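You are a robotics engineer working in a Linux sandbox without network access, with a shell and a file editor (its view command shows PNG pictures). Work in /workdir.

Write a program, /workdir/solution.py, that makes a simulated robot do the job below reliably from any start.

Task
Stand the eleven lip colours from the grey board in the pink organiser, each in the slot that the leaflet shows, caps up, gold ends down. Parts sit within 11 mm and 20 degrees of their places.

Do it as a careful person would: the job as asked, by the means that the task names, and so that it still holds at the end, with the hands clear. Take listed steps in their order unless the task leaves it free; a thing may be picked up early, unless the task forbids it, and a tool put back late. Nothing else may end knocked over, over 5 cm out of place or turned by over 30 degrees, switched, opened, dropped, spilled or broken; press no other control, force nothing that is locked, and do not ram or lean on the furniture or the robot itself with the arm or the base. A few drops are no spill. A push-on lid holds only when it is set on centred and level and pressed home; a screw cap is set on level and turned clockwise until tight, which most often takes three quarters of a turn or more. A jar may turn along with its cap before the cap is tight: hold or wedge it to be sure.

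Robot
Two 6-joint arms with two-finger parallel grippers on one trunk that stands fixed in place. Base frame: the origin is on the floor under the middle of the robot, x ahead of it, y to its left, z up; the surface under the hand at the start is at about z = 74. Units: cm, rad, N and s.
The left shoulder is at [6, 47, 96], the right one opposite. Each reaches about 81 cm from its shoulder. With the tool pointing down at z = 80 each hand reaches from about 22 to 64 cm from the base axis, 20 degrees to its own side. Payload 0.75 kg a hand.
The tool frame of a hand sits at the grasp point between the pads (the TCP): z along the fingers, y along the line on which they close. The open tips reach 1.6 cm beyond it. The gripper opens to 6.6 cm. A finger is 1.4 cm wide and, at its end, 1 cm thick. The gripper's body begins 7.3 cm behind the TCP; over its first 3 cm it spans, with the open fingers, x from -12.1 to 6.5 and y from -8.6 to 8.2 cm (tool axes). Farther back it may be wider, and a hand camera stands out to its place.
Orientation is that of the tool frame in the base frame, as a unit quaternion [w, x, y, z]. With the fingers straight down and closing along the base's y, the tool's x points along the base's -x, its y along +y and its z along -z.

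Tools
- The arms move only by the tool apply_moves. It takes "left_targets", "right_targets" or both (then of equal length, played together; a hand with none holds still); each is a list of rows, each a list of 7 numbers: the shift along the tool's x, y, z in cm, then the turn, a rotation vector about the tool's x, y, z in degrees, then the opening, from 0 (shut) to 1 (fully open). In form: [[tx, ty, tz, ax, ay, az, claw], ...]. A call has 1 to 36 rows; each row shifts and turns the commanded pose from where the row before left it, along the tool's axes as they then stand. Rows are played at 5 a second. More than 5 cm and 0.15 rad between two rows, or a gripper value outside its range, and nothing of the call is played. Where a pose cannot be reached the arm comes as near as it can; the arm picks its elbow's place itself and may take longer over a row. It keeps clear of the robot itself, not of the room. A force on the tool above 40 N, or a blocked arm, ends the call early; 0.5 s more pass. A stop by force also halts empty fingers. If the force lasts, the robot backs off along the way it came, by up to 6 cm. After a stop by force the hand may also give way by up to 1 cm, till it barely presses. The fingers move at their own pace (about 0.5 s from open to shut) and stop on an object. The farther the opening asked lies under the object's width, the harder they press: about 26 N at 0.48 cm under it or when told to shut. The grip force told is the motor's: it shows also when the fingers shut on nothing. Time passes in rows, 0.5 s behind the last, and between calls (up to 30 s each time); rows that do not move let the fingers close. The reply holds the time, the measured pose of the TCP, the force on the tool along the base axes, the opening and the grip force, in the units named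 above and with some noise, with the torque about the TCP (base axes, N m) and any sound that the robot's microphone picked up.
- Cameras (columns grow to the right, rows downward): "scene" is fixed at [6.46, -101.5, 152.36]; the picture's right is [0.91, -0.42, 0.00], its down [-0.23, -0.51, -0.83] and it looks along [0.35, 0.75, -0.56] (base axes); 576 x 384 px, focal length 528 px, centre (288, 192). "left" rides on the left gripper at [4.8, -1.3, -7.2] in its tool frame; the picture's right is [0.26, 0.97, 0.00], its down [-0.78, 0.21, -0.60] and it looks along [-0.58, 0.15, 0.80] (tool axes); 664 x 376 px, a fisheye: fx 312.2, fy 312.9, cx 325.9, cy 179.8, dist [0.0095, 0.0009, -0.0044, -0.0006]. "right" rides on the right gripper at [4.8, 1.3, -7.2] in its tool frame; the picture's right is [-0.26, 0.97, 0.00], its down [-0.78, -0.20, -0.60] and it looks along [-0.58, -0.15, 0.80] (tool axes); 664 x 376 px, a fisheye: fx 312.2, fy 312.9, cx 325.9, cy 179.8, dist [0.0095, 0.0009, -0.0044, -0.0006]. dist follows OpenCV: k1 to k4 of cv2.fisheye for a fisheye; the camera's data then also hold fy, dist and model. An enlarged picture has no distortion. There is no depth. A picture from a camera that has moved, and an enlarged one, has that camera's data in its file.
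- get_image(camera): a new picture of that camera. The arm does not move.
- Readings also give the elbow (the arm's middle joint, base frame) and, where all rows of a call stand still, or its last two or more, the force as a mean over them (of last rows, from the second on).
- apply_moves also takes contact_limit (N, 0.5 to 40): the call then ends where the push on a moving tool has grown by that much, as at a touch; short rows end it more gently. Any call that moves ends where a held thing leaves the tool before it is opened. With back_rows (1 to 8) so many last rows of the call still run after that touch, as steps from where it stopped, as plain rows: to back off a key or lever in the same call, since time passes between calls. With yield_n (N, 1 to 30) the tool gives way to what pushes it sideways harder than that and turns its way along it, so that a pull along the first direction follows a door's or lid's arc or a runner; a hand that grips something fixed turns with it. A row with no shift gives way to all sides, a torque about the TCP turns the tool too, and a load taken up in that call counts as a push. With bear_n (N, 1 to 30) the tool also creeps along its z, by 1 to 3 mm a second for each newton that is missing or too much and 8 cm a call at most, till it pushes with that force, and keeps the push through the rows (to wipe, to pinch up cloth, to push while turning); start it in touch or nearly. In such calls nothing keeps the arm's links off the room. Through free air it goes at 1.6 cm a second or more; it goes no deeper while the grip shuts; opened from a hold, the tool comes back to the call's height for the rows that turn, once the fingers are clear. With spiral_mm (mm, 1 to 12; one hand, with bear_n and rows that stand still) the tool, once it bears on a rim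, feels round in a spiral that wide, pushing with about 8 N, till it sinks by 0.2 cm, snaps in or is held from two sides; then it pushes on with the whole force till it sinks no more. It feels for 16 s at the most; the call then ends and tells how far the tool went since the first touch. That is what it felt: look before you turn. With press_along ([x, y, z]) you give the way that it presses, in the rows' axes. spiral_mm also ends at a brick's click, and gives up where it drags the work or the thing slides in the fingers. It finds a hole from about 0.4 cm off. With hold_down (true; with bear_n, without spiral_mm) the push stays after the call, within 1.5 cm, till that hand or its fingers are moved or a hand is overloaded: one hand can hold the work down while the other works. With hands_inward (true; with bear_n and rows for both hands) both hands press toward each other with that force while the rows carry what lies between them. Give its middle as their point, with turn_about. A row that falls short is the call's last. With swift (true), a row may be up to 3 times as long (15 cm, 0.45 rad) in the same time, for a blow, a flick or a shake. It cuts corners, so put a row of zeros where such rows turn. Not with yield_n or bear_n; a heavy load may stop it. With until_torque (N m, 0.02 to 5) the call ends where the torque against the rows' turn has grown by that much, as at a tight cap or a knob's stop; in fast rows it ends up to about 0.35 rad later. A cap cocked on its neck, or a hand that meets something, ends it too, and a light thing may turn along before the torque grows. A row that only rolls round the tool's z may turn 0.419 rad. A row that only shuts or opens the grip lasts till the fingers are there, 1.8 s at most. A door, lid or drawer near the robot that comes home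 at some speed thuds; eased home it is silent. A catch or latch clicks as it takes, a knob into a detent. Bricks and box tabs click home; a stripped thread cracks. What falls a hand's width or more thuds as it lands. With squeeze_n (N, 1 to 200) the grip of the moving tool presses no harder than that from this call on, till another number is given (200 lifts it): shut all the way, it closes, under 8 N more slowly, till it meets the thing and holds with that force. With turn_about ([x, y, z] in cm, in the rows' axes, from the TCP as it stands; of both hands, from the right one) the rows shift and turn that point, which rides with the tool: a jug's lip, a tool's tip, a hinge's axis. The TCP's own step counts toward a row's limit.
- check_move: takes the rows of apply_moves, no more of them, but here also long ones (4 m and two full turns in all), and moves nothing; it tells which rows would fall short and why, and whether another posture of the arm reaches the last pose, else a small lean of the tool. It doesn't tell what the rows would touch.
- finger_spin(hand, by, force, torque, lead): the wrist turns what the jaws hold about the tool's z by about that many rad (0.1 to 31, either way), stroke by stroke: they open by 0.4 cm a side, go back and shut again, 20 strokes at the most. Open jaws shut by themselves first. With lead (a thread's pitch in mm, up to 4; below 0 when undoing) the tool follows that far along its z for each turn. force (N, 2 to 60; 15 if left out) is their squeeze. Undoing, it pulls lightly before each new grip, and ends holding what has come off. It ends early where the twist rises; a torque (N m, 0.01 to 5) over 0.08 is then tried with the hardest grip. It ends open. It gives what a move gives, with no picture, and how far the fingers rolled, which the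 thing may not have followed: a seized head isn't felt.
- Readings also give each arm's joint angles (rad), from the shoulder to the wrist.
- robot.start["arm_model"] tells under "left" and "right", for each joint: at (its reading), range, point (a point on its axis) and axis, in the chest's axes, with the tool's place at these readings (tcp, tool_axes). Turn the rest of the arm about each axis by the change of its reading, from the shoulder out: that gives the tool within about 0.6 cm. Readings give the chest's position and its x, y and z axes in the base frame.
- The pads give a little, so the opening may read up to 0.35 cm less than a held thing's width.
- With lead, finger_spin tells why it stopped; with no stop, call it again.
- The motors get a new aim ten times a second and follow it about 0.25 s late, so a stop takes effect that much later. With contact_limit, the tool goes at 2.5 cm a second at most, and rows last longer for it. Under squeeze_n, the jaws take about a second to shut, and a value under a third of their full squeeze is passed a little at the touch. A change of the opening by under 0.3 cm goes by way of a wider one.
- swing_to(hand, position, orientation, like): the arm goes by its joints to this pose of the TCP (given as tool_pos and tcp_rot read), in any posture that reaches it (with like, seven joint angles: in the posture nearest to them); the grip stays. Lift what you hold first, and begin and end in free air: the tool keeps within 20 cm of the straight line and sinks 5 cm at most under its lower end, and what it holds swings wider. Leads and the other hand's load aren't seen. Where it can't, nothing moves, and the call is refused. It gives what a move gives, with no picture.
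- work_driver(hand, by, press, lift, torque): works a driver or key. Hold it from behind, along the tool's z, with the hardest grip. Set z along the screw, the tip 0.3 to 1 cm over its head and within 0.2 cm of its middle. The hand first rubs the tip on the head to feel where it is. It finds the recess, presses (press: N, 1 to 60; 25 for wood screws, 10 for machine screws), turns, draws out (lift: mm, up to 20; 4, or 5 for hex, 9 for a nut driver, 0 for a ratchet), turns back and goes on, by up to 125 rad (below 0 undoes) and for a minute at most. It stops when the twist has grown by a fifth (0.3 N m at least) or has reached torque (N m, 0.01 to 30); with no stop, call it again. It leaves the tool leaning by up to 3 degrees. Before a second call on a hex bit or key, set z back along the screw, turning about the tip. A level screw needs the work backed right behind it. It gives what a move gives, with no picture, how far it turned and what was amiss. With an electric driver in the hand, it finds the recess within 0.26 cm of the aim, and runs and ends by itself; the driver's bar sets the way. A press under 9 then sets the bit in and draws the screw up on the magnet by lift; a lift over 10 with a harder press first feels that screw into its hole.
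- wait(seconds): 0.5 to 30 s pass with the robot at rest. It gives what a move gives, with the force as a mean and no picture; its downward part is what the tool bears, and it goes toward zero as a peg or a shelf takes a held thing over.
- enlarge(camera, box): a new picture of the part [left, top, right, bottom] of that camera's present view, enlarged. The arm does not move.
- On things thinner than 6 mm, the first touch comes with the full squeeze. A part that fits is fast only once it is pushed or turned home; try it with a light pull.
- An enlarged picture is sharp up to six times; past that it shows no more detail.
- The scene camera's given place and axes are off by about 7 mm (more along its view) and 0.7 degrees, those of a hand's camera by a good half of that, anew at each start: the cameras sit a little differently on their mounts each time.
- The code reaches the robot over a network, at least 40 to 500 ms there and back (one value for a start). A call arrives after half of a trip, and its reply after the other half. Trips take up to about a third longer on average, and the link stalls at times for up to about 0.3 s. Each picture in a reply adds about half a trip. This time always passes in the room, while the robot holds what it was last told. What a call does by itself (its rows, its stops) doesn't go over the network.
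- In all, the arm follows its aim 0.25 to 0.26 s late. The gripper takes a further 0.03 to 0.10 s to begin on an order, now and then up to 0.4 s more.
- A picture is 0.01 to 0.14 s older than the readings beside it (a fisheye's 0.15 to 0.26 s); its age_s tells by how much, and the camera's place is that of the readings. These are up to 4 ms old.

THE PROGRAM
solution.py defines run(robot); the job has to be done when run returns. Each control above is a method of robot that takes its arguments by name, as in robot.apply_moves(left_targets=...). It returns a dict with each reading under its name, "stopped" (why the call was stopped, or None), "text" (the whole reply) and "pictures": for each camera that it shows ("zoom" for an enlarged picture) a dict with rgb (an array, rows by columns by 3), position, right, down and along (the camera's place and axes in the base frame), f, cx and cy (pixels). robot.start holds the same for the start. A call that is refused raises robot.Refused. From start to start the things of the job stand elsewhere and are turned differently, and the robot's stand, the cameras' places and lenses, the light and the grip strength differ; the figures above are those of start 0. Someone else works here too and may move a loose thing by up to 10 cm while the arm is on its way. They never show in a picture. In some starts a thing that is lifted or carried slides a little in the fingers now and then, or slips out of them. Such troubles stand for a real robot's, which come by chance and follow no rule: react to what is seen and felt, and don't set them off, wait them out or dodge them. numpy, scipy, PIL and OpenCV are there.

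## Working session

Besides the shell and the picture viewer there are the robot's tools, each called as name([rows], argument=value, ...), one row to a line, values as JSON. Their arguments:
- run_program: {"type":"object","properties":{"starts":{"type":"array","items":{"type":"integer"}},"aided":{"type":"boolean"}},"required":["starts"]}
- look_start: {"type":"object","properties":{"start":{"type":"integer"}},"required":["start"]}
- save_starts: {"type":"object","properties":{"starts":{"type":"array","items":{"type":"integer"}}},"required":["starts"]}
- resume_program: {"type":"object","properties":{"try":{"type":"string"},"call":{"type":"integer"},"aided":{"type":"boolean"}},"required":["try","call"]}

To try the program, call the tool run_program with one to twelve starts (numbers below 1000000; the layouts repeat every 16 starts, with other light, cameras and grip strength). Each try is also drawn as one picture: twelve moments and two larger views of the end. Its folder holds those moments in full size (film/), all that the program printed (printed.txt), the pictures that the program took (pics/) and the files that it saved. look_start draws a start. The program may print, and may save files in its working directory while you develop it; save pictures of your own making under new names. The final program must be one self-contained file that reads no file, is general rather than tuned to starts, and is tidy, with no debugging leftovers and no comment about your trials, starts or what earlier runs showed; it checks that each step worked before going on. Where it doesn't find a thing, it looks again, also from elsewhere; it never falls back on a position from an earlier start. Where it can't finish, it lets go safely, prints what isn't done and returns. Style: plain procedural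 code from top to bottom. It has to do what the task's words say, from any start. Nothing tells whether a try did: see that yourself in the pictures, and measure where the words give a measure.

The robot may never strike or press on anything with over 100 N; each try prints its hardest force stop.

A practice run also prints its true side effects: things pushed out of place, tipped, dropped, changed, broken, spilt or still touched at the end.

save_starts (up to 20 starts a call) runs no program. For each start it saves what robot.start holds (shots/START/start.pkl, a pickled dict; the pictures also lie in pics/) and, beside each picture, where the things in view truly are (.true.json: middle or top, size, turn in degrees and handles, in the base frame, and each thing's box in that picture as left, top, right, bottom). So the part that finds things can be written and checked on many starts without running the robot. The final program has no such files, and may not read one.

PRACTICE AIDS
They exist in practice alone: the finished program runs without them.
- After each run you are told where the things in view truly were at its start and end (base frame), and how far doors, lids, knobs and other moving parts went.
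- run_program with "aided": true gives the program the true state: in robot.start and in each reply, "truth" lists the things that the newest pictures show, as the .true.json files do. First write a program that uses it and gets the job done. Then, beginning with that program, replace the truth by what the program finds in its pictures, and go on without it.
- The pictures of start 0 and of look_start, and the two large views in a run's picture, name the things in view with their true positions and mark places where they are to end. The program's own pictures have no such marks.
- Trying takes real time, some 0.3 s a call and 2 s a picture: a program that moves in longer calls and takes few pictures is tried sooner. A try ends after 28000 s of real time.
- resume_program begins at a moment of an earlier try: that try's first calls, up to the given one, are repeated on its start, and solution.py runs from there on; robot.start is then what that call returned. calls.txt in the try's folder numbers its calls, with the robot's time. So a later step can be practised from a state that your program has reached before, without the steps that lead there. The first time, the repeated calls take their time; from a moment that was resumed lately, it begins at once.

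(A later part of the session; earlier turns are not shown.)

```bash
cd /workdir && ls && wc -l src/*
```

```text
dev
old
pics
runs
shots
solution.py
src
start0
tools
  117 src/a_kin.py
  192 src/b_parts.py
  172 src/c_move.py
  133 src/d_cam.py
  244 src/e_org.py
  101 src/f_rod.py
  223 src/f_scan.py
  181 src/g_plan.py
  291 src/i_skill.py
  127 src/y_start.py
 1781 total
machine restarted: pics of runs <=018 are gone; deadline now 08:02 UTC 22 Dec
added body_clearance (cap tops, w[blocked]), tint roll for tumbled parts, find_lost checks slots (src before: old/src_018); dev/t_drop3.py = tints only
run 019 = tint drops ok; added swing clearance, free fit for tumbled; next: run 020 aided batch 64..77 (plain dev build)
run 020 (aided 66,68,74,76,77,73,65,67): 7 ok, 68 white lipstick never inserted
```

```bash
cd /workdir && cat src/g_plan.py
```

```text
# ---------------------------------------------------------------- planning
SLANTS = np.radians([45, 55, 65, 75])  # between the fingers and a part that is held by its cap
GRIP_BELOW_TOP = 1.25
PICK_GAP = 3.4
TIP_ROOM = 0.25  # between the fingertips and the board
LIFT = 4.5
GOOD = 0.45  # a merit with which a move is safe enough; merits are 1 at best, and below 0 if something is in the way


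def make_grasp(hand, part, offset, way, slant):
    """A grip on a lying part, so far from its middle, with the tool's pose in axes that have the cap toward x.

    The fingers lean from the cap's end (way 1) or the foot's (way -1), with the camera on that side."""
    x, z = np.array([way * np.sin(slant), 0, -np.cos(slant)]), np.array([-way * np.cos(slant), 0, -np.sin(slant)])
    height = 1.62 * np.sin(slant) + 0.7 * abs(np.cos(slant)) + TIP_ROOM - part["radius"]
    p, R = np.array([offset, 0, 0]) - z * height / np.sin(slant), np.column_stack([x, np.cross(z, x), z])
    held = dict(part, foot=([-part["length"] / 2, 0, 0] - p) @ R, axis=R[X])
    return dict(hand=hand, p=p, R=R, offset=offset, slant=slant, twist=0, gap=PICK_GAP, held=held)


def twisted(grasp, twist):
    """The grasp turned about the vertical. The part swings into line with the fingers, and is then held by the plain grasp."""
    pivot = np.array([grasp["offset"], 0, 0])
    return dict(grasp, p=pivot + rot(Z, twist) @ (grasp["p"] - pivot), R=rot(Z, twist) @ grasp["R"], twist=twist,
                gap=PICK_GAP + 2.5 * abs(twist), merit=grasp["merit"] - 1.5 * abs(twist), plain=grasp)


def grasp_pose(grasp, centre, turn, slope=0.0):
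    R = rot(Z, turn) @ rot(Y, -slope)
    return centre + R @ grasp["p"], R @ grasp["R"]


def pick_merits(w, part, grasp, centres, turns, slope=0.0):
    """How good the grasp is, for the part lying at each of these places."""
    hand, (p, R) = grasp["hand"], grasp_pose(grasp, centres, turns, slope)
    merits = -np.maximum(strain(hand, p, R), strain(hand, p + LIFT * UP, R))
    able = np.isfinite(merits)
    fingers, body = hand_clearance(w, p[able], R[able], grasp["gap"], part)
    if grasp["twist"]:  # the part must not strike another as it swings
        swung = placed(rod_points(grasp["held"]), p[able], R[able])
        fingers = np.minimum(fingers, clearance(w, swung, part).min(-1) - part["radius"] - 0.4)
    merits[able] += np.minimum(1, np.minimum((fingers - 0.05) / 0.7, (body - 0.3) / 1.1))
    return merits


def merit_here(w, part, grasp):
    centre, turn, slope = lie_of(part)
    return pick_merits(w, part, grasp, centre[None], turn[None], slope)[0]


def foot_place(w, part, lean, depth):
    """Where the foot of a part that leans so to the front must be, so far below the rim of its slot."""
    return slot_mouth(w, part) + organiser_pose(w)[1] @ [0, np.tan(lean) * (depth - 0.65), -depth]


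def insertion_pose(w, held, bearing, lean, depth):
    """Tool pose that holds the part so deep in its slot, leaning to the front, with the fingers pointing to the bearing.

    The bearing is counted from the organiser's back."""
    _, O = organiser_pose(w)
    ahead = unit(UP - held["axis"] * held["axis"][Z])
    R = O @ rot(X, lean) @ rot(Z, bearing + np.pi / 2) @ np.array([ahead, np.cross(held["axis"], ahead), held["axis"]])
    return foot_place(w, held, lean, depth) - R @ held["foot"], R


def plan_insertion(w, hand, held):
    """Best way to bring a part held like this into its slot: merit, bearing, lean and depth."""
    if held["kind"] == "tint":  # square: its faces must stay along the slot's walls
        sides, twists = grid([0, -90, 90], [0, -8, 8]).T
    else:
        sides, twists = np.arange(-180, 180, 10), 0
    bearings = np.radians(sides + twists) - held["roll"]
    best = dict(merit=-np.inf)
    for lean, depth, cost in ((0, 1.6, 0), (0, 1.1, 0.15), (6, 1.3, 0.2), (-6, 1.3, 0.2), (11, 1.3, 0.45)):
        if lean < 0 and held["row"] < 2:
            continue
        p, R = insertion_pose(w, held, bearings, np.radians(lean), depth)
        fingers, body = hand_clearance(w, p, R, 2 * held["radius"] + 0.4, held)
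        merits = np.minimum(1, np.minimum((fingers + 0.3) / 0.7, (body - 0.2) / 1.2)) - cost - np.abs(twists) / 80 - np.abs(sides) / 3000
        merits -= np.max([strain(hand, p + step, R) for step in (0, (depth + 4) * UP, entry_step(w, held, 1), entry_step(w, held, -1))], 0)
        if merits.max() > best["merit"]:
            best = dict(merit=merits.max(), bearing=bearings[merits.argmax()], lean=np.radians(lean), depth=depth)
    return best


def entry_step(w, part, side):
    """From the slot to the place before it (side 1) or behind it (side -1) from which the part is brought in."""
    return organiser_pose(w)[1] @ [0, -2.5 * side if side > 0 or part["row"] == 2 else 0, 3.5]


def cap_grasps(w, part):
    """Grips on the cap that let the part go into its slot, each with the merit of that."""
    grasps = [make_grasp(hand, part, part["length"] / 2 - GRIP_BELOW_TOP, 1, slant) for hand in HANDS for slant in SLANTS]
    for grasp in grasps:
        grasp["merit"] = plan_insertion(w, grasp["hand"], grasp["held"])["merit"] - 0.2 * abs(grasp["slant"] - np.radians(58))
    return [grasp for grasp in grasps if grasp["merit"] > -np.inf]


def carry_grasps(part):
    """Grips that serve to lay the part elsewhere."""
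    reach = part["length"] / 2 - 1.8
    return [dict(make_grasp(hand, part, offset, way, slant), merit=1 - 0.03 * abs(offset) - 0.12 * abs(slant - 1.5))
            for hand in HANDS for offset in (0, -reach, reach) for way in (1, -1) for slant in np.radians([45, 60, 75, 90, 105, 120])]


def takings(w, part):
    """The ways to take a part where it lies, as (merit, grasp), the best first."""
    grasps = [twisted(grasp, twist) for grasp in carry_grasps(part) for twist in np.radians([0, -20, 20])]
    ways = [(min(merit_here(w, part, grasp), grasp["merit"]), grasp) for grasp in grasps]
    return sorted(ways, key=lambda way: -way[0])


def free_places(w, part):
    """Middles and headings at which the part can lie on free felt, and what each costs."""
    x, y, turns = grid(np.arange(-12, 12.1, 2), np.arange(-26, 26.1, 2), np.radians(np.arange(0, 360, 15))).T
    centres = from_board(w, np.column_stack([x, y, np.full(len(x), part["radius"])]))
    rods = rod_points(dict(part, foot=centres - heading(turns) * part["length"] / 2, axis=heading(turns)))
    edge = (BOARD_HALF - np.abs(on_board(w, rods)[..., :2])).min((1, 2))
    room = clearance(w, rods, part).min(1)
    cost = 0.002 * norm(centres - middle(part)) + 0.06 * np.maximum(4 - room, 0) + 0.05 * np.maximum(5 - edge, 0)
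    free = (edge > 2) & (room >= min(2.3, room[edge > 2].max()))
    return centres[free], turns[free], cost[free]


def plan_move(w, part, later=None):
    """The next move for a part: merit, grasp and, unless it goes into its slot now, the place to lay it.

    With a later state of the world the part is only laid down, at a place where it can be taken then."""
    finals = cap_grasps(later or w, part)
    if not finals:
        return dict(merit=-np.inf)
    direct = [dict(merit=-np.inf)]
    for grasp in [] if later else finals:
        pick = merit_here(w, part, grasp)
        direct.append(dict(merit=min(pick, grasp["merit"]) + 0.1 * (pick + grasp["merit"] - 2), grasp=grasp, place=None))
    best = max(direct, key=lambda move: move["merit"])
    ceiling = max(grasp["merit"] for grasp in finals)
    if best["merit"] > min(0.6, ceiling - 0.25):
        return best

    # Work back from the slot: what is the part worth at each place, with one more laying allowed in each round?
    centres, turns, cost = free_places(w, part)

    def merits_there(world, grasps):
        return np.array([np.clip(pick_merits(world, part, grasp, centres, turns), -9, grasp["merit"]) for grasp in grasps])

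    def onward(laying):
        return np.minimum(laying, worth) - cost + 0.05 * (laying + worth - 2)

    here, grasps = zip(*takings(w, part)[:30])
    first, further = merits_there(w, [grasp["plain"] for grasp in grasps]), merits_there(later or w, carry_grasps(part))
    worth = merits_there(later or w, finals).max(0)
    for _ in range(3):
        merits = np.minimum(here, onward(first).max(1)) + 0.05 * (np.maximum(here, -9) - 1) - 0.08
        g = merits.argmax()
        if merits[g] > best["merit"]:
            place = onward(first)[g].argmax()
            best = dict(merit=merits[g], grasp=grasps[g], place=(centres[place], turns[place]))
        worth = np.maximum(worth, np.minimum(further, onward(further).max(1, keepdims=True)).max(0) - 0.12)
    return best


def with_standing(w, parts):
    names = [part["name"] for part in parts]
    return dict(w, parts=[stood(w, part) if part["name"] in names else part for part in w["parts"]])


def row_order(w, parts):
    """The parts of one row from the left or from the right, whichever leaves the fingers more room."""
    def merit(order):
        merits = [max([-9] + [grasp["merit"] for grasp in cap_grasps(with_standing(w, order[:i]), part)]) for i, part in enumerate(order)]
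        return min(merits) + np.mean(merits)

    return max(parts, parts[::-1], key=merit) if len(parts) > 1 else parts


def shut_in(w, later, part):
    """Is the part easy to take now, but no longer in that later state?"""
    return takings(later, part)[0][0] < min(GOOD, takings(w, part)[0][0] - 0.2)
```

```bash
cd /workdir && cat src/y_start.py src/i_skill.py
```

```text
# ---------------------------------------------------------------- the job
def begin(robot):
    w = dict(robot=robot, parts=leaflet_parts(), board=np.array([47.0, -3.0, 0.0]), blocked=[])
    w["estimate"] = np.r_[np.zeros(24), 45, -3, 74.8, 0]
    w["covariance"] = np.diag(np.r_[ARM_DOUBT, ARM_DOUBT, 10, 10, 0.15, 3] ** 2)
    for hand in HANDS:
        p, R = pose_read(robot.start, hand)
        picture = robot.start["pictures"][hand]
        w[hand] = dict(lens=picture, camera_axes=R.T @ picture_axes(picture), camera_offset=picture["position"] - p - R @ camera_mount(hand),
                       lag=FIRST_LAG.copy(), usual_lag=FIRST_LAG.copy(), opening=1.0, held=None)
    note(w, robot.start)
    for hand in HANDS:
        rest(w, hand)
    return w


def survey(w):
    """Find the organiser, calibrate both arms, and find the board and the parts. False if the job cannot begin."""
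    if not locate_organiser(w):
        return False
    views = []
    for hand in HANDS:
        sighted = calibrate(w, hand)
        if len(sighted) < 4:
            return False
        learn_felt(w, hand, [aim(w, view) for view in sighted])
        for x, y in ((0, 14), (-5, 22), (5, 22)):
            views.append(look_at(w, hand, from_board(w, np.array([x, -SIDE[hand] * y, 1])), 29))
        views += sighted
    views = sorted((aim(w, view) for view in views if view), key=lambda view: view["axes"][Z, Z])
    fit_board(w, views)
    for view in views:
        if parts_that_are(w, "lost"):
            scan(w, view)
    return True


def find_lost(w):
    """Search for all lost parts, at last in their own slots; those that stay lost are given up for now."""
    if not find_parts(w, parts_that_are(w, "lost")):
        for part in check_slots(w, parts_that_are(w, "lost")):
            part["state"] = "missing"


def make_move(w, part, move):
    hand = move["grasp"]["hand"]
    if pick(w, part, move["grasp"]):
        if move["place"]:
            lay(w, hand, part, move["place"])
        else:
            insert(w, hand, part)
        put_down(w, hand)


def check_slots(w, parts):
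    """Look at the organiser from one side after another. Gives those of the parts that are never seen in their slots."""
    for hand, distance, tilts in (("right", 25, (15, 30)), ("left", 25, (15, 30)), ("right", 28, (0, 40)), ("left", 28, (0, 40))):
        view = look_at(w, hand, organiser_pose(w)[0] + 4.5 * UP, distance, None, tilts) if parts else None
        if view:
            check_organiser(w, view)
            parts = [part for part in parts if not stands(w, hand, part)]
    return parts


def tidy(w, parts):
    """Check that these parts stand in their slots, and set right those that lean. One that is not there counts as lost."""
    for _ in range(3):
        for part in check_slots(w, parts):
            part["state"] = "lost"
        parts = [part for part in parts_that_are(w, "standing") if straighten(w, part)]
        if not parts:
            break


def stand(w, part):
    """Get one part into its slot, first laying aside the parts that it would shut in."""
    for other in parts_that_are(w, "lying"):
        near = norm((middle(other) - slot_mouth(w, part))[:2]) < 16
        if other is not part and near and shut_in(w, with_standing(w, [part]), other):
            move = plan_move(w, other, with_standing(w, [part] + [p for p in w["parts"] if p["row"] > other["row"]]))
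            if move["merit"] > 0 and not parts_that_are(w, "held"):
                make_move(w, other, move)
    for _ in range(9):
        find_lost(w)
        if part["state"] != "lying" or parts_that_are(w, "held"):
            return
        move, misses = plan_move(w, part), part["misses"]
        if move["merit"] < 0.1 and push_free(w, part):
            continue
        if move["merit"] < -0.4:
            return
        make_move(w, part, move)
        if not parts_that_are(w, "held"):
            tidy(w, parts_that_are(w, "standing") if part["misses"] > misses + 1 else [])


def fill_organiser(w):
    """Follow the leaflet's steps, check the whole, and go over it again for what is amiss."""
    for _ in range(3):
        for row in (2, 1, 0):
            for part in row_order(w, [part for part in w["parts"] if part["row"] == row and part["state"] != "standing"]):
                stand(w, part)
        if parts_that_are(w, "held"):
            return
        tidy(w, parts_that_are(w, "standing"))
        if len(parts_that_are(w, "standing")) == len(w["parts"]):
            return
        for part in parts_that_are(w, "missing"):
            part["state"] = "lost"


def run(robot):
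    w = begin(robot)
    try:
        if survey(w):
            fill_organiser(w)
        else:
            print("The organiser could not be made out.")
    except (robot.Refused, np.linalg.LinAlgError) as trouble:
        print("Stopped early:", trouble)
    for hand in HANDS:
        put_down(w, hand)
        park(w, hand)
    left = [part["name"] for part in w["parts"] if part["state"] != "standing"]
    print("Not in the organiser: " + ", ".join(left) if left else "All eleven lip colours stand in their slots.")


# ---------------------------------------------------------------- picking, laying and standing
TCP, FINGERTIP = np.zeros(3), np.array([0, 0, 1.2])
STEP = RIM[1] - RIM[0]
# Where to aim within the slot, try after try, if the foot comes down on the rim.
AIMS = 0.2 * np.array([(0, 0), (0, 0), (0, 1), (0, -1), (1, 0), (-1, 0), (0, 0), (1, 1), (-1, 1), (1, -1), (-1, -1)])


def still_held(w, hand, part):
    """Is the part still between the fingers? If not, it counts as lost where the hand is."""
    arm = w[hand]
    if arm["held"] and arm["gap"] < 2 * part["radius"] - 0.5:
        part.update(carried(arm["held"], *tool_pose(w, hand)), state="lost")
        arm["held"] = None
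    return arm["held"] is not None


def lower(w, hand, point, targets):
    """Bring a point of the tool down through the targets. False if something holds it up."""
    for target in targets:
        if nudge(w, hand, point, target)[Z] > 0.35 and nudge(w, hand, point, target)[Z] > 0.35:
            return False
    return True


def come_down(w, hand, p, R):
    """From above a tool pose near the board down to it. False if something is in the way."""
    if follow(w, hand, line(w, hand, tool_pose(w, hand), (p + 1.7 * UP, R)), 2) and lower(w, hand, TCP, [p + 0.7 * UP, p]):
        return True
    w["blocked"].append((p, R))
    return False


def pick(w, part, grasp):
    """Take a lying part and lift it. False if it is not there, or cannot be taken as planned."""
    hand = grasp["hand"]
    use(w, hand)
    set_gap(w, hand, grasp["gap"])
    planned = merit_here(w, part, grasp)
    for _ in range(2):
        p, R = grasp_pose(grasp, *lie_of(part))
        if not travel(w, hand, joints_for(w, hand, p + LIFT * UP, R)):
            return False
        fit, quality = fit_lying(w, take_view(w, hand, part), part, np.array([0.8, 0.2, 1.0, 0.01, 0.15]))
        if quality < max(0.46 - 0.05 * part["unseen"], 0.25):
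            part.update(state="lost", unseen=part["unseen"] + 1)
            return False
        moved = norm(rod_points(fit) - rod_points(part)).max()
        part.update(fit)
        if moved < 1:
            break
    if merit_here(w, part, grasp) < min(planned, GOOD) - 0.3:
        return False

    p, R = grasp_pose(grasp, *lie_of(part))
    if come_down(w, hand, p, R):
        set_gap(w, hand, 0)
        if -0.45 < w[hand]["gap"] - 2 * part["radius"] < 0.25 + 1.5 * abs(grasp["twist"]):
            p, R = tool_pose(w, hand)
            w[hand]["held"] = dict(part, foot=(part["foot"] - p) @ R * [1, 0, 1], axis=unit(part["axis"] @ R * [1, 0, 1]))
            w[hand]["grasp"], part["state"] = grasp.get("plain", grasp), "held"
            shift(w, hand, LIFT * UP)
            return still_held(w, hand, part)
        set_gap(w, hand, grasp["gap"])
    shift(w, hand, LIFT * UP)
    part["state"] = "lost"
    return False


def lay(w, hand, part, place, gap_allowed=0.9):
    """Lay the held part on the board, if it gets that near to it. False if it is still held."""
    p, R = grasp_pose(w[hand]["grasp"], *place)
    if travel(w, hand, joints_for(w, hand, p + LIFT * UP, R)) and still_held(w, hand, part):
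        come_down(w, hand, p + 0.05 * UP, R)
        if still_held(w, hand, part) and norm(tool_pose(w, hand)[0] - p) < gap_allowed:
            set_gap(w, hand, PICK_GAP)
            w[hand]["held"] = None
            part.update(lying_at(part, *place))
        shift(w, hand, LIFT * UP)
    return not still_held(w, hand, part)


def put_down(w, hand):
    """Lay what the hand may hold at the easiest free place, or at the next if that is taken after all."""
    for part in parts_that_are(w, "held"):
        if still_held(w, hand, part):
            centres, turns, cost = free_places(w, part)
            merits = pick_merits(w, part, w[hand]["grasp"], centres, turns) - cost
            for gap_allowed in (0.9, 0.9, 0.9, 1.8, 1.8, 3):
                best = merits.argmax()
                if lay(w, hand, part, (centres[best], turns[best]), gap_allowed):
                    break
                merits[norm(centres - centres[best]) < 6] -= 1


def measure_hold(w, hand, known=True):
    """See how the part sits in the fingers. Gives how far its foot is from where it was thought to be; None if unclear."""
    arm = w[hand]
    view = take_view(w, hand, carried(arm["held"], *tool_pose(w, hand)))
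    p, R = tool_pose(w, hand)
    before = carried(arm["held"], p, R)
    for trust in (0.08, 0.02) if known else (0.02,):
        fit, quality = fit_rod(w, view, before, R[:, Y], np.array([0.12, 0.5, 0.8, 0.22, 0.035]), trust)
        if quality > 0.58:
            break
    if quality < 0.4:
        return None
    arm["held"] = dict(arm["held"], foot=(fit["foot"] - p) @ R, axis=fit["axis"] @ R, roll=fit["roll"])
    return norm(np.cross(fit["foot"] - before["foot"], fit["axis"])) if quality > 0.5 else None


def hover_height(part):
    """Above the slot's rim, and above the higher wall behind it if there is one."""
    return 1.0 + STEP * (part["row"] < 2)


def come_to_slot(w, hand, plan):
    """Bring the held part over its slot from the side that has the most room. False if it did not get there."""
    held = w[hand]["held"]
    hover, R = insertion_pose(w, held, plan["bearing"], plan["lean"], -hover_height(held))
    steps = np.array([(0, -2.5, 1), (0, 2.5, 1), (-2.5, 0, 1), (2.5, 0, 1), (0, 0, 2), (0, -1.5, 4), (0, 0, 5), (0, 0, 8), (0, 0, 0.5)])
    ways = hover + np.array([1, 0.7, 0.4])[:, None, None] * (steps @ organiser_pose(w)[1].T)
    room = room_round(w, hand, joints_for(w, hand, ways, R).reshape(-1, 6)).reshape(3, -1)
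    merits = np.minimum(room[0], 2) + 3 * np.minimum(room.min(0), 0.6) - strain(hand, ways[0], R) - 0.03 * norm(steps)
    entry = ways[0, merits.argmax()]
    return travel(w, hand, joints_for(w, hand, entry, R)) and follow(w, hand, line(w, hand, tool_pose(w, hand), (hover, R)), 1.5)


def lower_into_slot(w, hand, plan, aside):
    """From over the slot, line the foot up, so far aside, and lower it. True if it is then seen to be deep in the slot."""
    held = w[hand]["held"]
    aside = organiser_pose(w)[1][:, :2] @ aside
    for height in hover_height(held) - np.array([0.3, 0.5, 0.65, 0.75]):
        if norm(nudge(w, hand, held["foot"], foot_place(w, held, plan["lean"], -height) + aside)[:2]) < 0.08:
            break
    depths = [-0.35] * (held["row"] < 2) + [0.5, plan["depth"]]
    if not lower(w, hand, held["foot"], [foot_place(w, held, plan["lean"], depth) + aside for depth in depths]):
        return False
    measure_hold(w, hand)
    x, y, z = (carried(w[hand]["held"], *tool_pose(w, hand))["foot"] - slot_mouth(w, held)) @ organiser_pose(w)[1]
    return max(abs(x), abs(y)) < 0.8 and z < -0.5


def stands(w, hand, part):
    """Does the hand's camera show the part on the floor of its slot? If so, note how it leans."""
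    upright, (_, O) = stood(w, dict(part, stance=UP)), organiser_pose(w)
    fit, quality = fit_rod(w, take_view(w, hand, upright), upright, O[:, X], np.array([0.25, 0.25, 0.4, 0.27, 0.27]), 0.01)
    miss = fit["foot"] - upright["foot"]
    if quality < 0.52 or norm(miss[:2]) > 1 or abs(miss[Z]) > 0.7 or clearance(w, top(fit) - 0.5 * UP, part) < 0.3:
        return False
    part["stance"] = unit(top(fit) - slot_mouth(w, part) + SLOT_DEPTH / 2 * UP) @ O
    part.update(stood(w, part))
    return True


def let_go(w, hand, part):
    """Let the part drop the rest of its slot's depth, draw the fingers off and check that it stands."""
    set_gap(w, hand, w[hand]["gap"] + 0.7)
    w[hand]["held"] = None
    part.update(stood(w, part))
    shift(w, hand, 4 * UP)
    if not stands(w, hand, part):
        view = look_at(w, hand, organiser_pose(w)[0] + 4.5 * UP, 25)
        if not (view and check_organiser(w, view) and stands(w, hand, part)):
            part["state"] = "lost"


def inspect(w, hand, part):
    """From a posture like the one at the slot, find the organiser and see how the part sits. False if either fails."""
    plan = plan_insertion(w, hand, w[hand]["held"])
    posture = joints_for(w, hand, *insertion_pose(w, w[hand]["held"], plan["bearing"], plan["lean"], -6))
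    for distance, tilts in ((25, (0, 15, 30, 45)), (28, (25, 40)), (35, (10, 20))):
        view = look_at(w, hand, organiser_pose(w)[0] + 4.5 * UP, distance, posture, tilts)
        if not still_held(w, hand, part):
            return False
        if view and check_organiser(w, view):
            scan(w, view)
            return measure_hold(w, hand, known=False) is not None
    locate_organiser(w)
    return False


def line_up(w, hand, plan, wary):
    """Over the slot, follow the part if it has slid. False if that is unclear or, if wary, the rims are out of place."""
    for _ in range(3):
        view = take_view(w, hand)
        if wary and not rims_in_place(w, view):
            return False
        sight_organiser(w, view, 0.03)
        slid = measure_hold(w, hand)
        if slid is None or slid < 0.25:
            return slid is not None
        hover = insertion_pose(w, w[hand]["held"], plan["bearing"], plan["lean"], -hover_height(w[hand]["held"]))
        follow(w, hand, line(w, hand, tool_pose(w, hand), hover), 1.5)
    return False


def insert(w, hand, part):
    """Stand the held part in its slot. It stays held if that cannot be done."""
    enough = part["misses"] + 3
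    for attempt in range(6):
        if not still_held(w, hand, part) or part["misses"] == enough or plan_insertion(w, hand, w[hand]["held"])["merit"] < -0.5:
            return
        if not inspect(w, hand, part):
            continue
        plan = plan_insertion(w, hand, w[hand]["held"])
        if plan["merit"] < -0.5 or not come_to_slot(w, hand, plan) or not still_held(w, hand, part):
            continue
        if line_up(w, hand, plan, wary=attempt < 2):
            if lower_into_slot(w, hand, plan, AIMS[part["misses"] % len(AIMS)]) and still_held(w, hand, part):
                return let_go(w, hand, part)
            part["misses"] += 1
        shift(w, hand, (plan["depth"] + 2) * UP)


def plan_stroke(w, part, tips, R, cost):
    """Of several ways to lead the shut fingertips down beside a part and along it, the one with the best merit."""
    p = tips - R @ FINGERTIP
    room = np.minimum(*hand_clearance(w, p, R, 0, part)).min(0)
    merits = np.array([np.minimum(room, 1.5) - strain(hand, p, R).max(0) - cost for hand in HANDS])
    side, best = np.unravel_index(merits.argmax(), merits.shape)
    return dict(merit=merits.max(), hand=HANDS[side], tips=tips[:, best], p=p[:, best], R=R[best])


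def begin_stroke(w, stroke):
    """Bring the shut fingertips down to where the stroke begins. False if they do not get there."""
    hand, beside = stroke["hand"], stroke["tips"][1]
    use(w, hand)
    set_gap(w, hand, 0)
    if not travel(w, hand, joints_for(w, hand, stroke["p"][0], stroke["R"])):
        return False
    if lower(w, hand, FINGERTIP, [beside + UP, beside]):
        return True
    w["blocked"].append((stroke["p"][1], stroke["R"]))
    shift(w, hand, 3 * UP)
    return False


def straighten(w, part):
    """Push a part that leans in its slot upright with the shut fingertips. False if it stands well, or there is no room."""
    if part["stance"][Z] > np.cos(0.14):
        return False
    offset = (top(part) - slot_mouth(w, part)) * [1, 1, 0]
    outward, sideways, roll = np.radians(grid([-25, 0, 20, 40], [-40, -20, 0, 20, 40], [0, 90, 180, 270])).T
    R = rot(Z, heading_of(offset)) @ rot(Y, np.pi + outward) @ rot(X, sideways) @ rot(Z, roll)
    upright = top(part) - 0.7 * UP - offset + np.outer(1.9 + 1.3 * np.maximum(-outward, 0), unit(offset))
    beside = upright + offset + 0.7 * unit(offset)
    stroke = plan_stroke(w, part, np.array([beside + 3 * UP, beside, upright]), R, 0.3 * np.hypot(outward - 0.2, sideways))
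    if stroke["merit"] >= 0 and begin_stroke(w, stroke):
        _, beside, upright = stroke["tips"]
        for target in ((beside + upright) / 2, upright, upright, beside):
            nudge(w, stroke["hand"], FINGERTIP, target)
        part.update(stood(w, dict(part, stance=UP)))
        shift(w, stroke["hand"], 3 * UP)
    return stroke["merit"] >= 0


def plan_push(w, part):
    """The best stroke that pushes a lying part along or across its length, to where it is easier to take; None if there is none."""
    tilts = np.radians(np.arange(-45, 46, 15))
    outward, sideways, roll, aside = grid(tilts[2:], tilts, np.arange(4) * np.pi / 2, [-0.4, 0, 0.4]).T
    best, now = dict(merit=-0.2), takings(w, part)[0][0]
    for quarter, distance in grid(range(4), [3, 6, 9]) if now < 0.1 and not part["propped"] else []:
        ahead, across = rot(Z, quarter * np.pi / 2) @ part["axis"], quarter % 2
        moved = dict(part, foot=part["foot"] + distance * ahead)
        then = takings(w, moved)[0][0]
        if then > now + 0.15 and ground_height(w, middle(moved) + 3 * across * ahead) >= ground_height(w, middle(part)):
            R = rot(Z, heading_of(-ahead)) @ rot(Y, np.pi + outward) @ rot(X, sideways) @ rot(Z, roll)
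            behind = (part["radius"] if across else part["length"] / 2) + 0.8 + 0.6 * np.maximum(-outward, 0)
            touch = middle(part) + 0.2 * UP + np.outer(aside, np.cross(UP, ahead)) - np.outer(behind, ahead)
            tips = touch + np.array([LIFT * UP - ahead, -ahead, distance / 2 * ahead, distance * ahead])[:, None]
            swept = rod_points(part) + np.linspace(1, distance, 6)[:, None, None] * ahead
            crowding = max(part["radius"] - 0.2 - clearance(w, swept, part).min(), 0)
            cost = 0.2 * np.hypot(outward - 0.2, sideways) + 0.3 * np.abs(aside) + 0.02 * distance + crowding + 1.3 * max(0.6 - then, 0) - 0.4
            best = max(best, dict(plan_stroke(w, part, tips, R, cost), moved=moved), key=lambda stroke: stroke["merit"])
    return best if "moved" in best else None


def push_free(w, part):
    """Slide a part out from where the fingers have no room round it. False if there is no need or no way."""
    stroke = plan_push(w, part)
    if stroke and begin_stroke(w, stroke):
        hand = stroke["hand"]
        follow(w, hand, line(w, hand, tool_pose(w, hand), (stroke["p"][-1], stroke["R"])), 0.8)
        shift(w, hand, LIFT * UP - 0.5 * unit(stroke["p"][-1] - stroke["p"][1]))
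        part.update(stroke["moved"])
    for other in parts_that_are(w, "lying") if stroke else []:
        if rod_distance(rod_points(other), part).min() < 2:
            other["state"] = "lost"
    return stroke is not None
```

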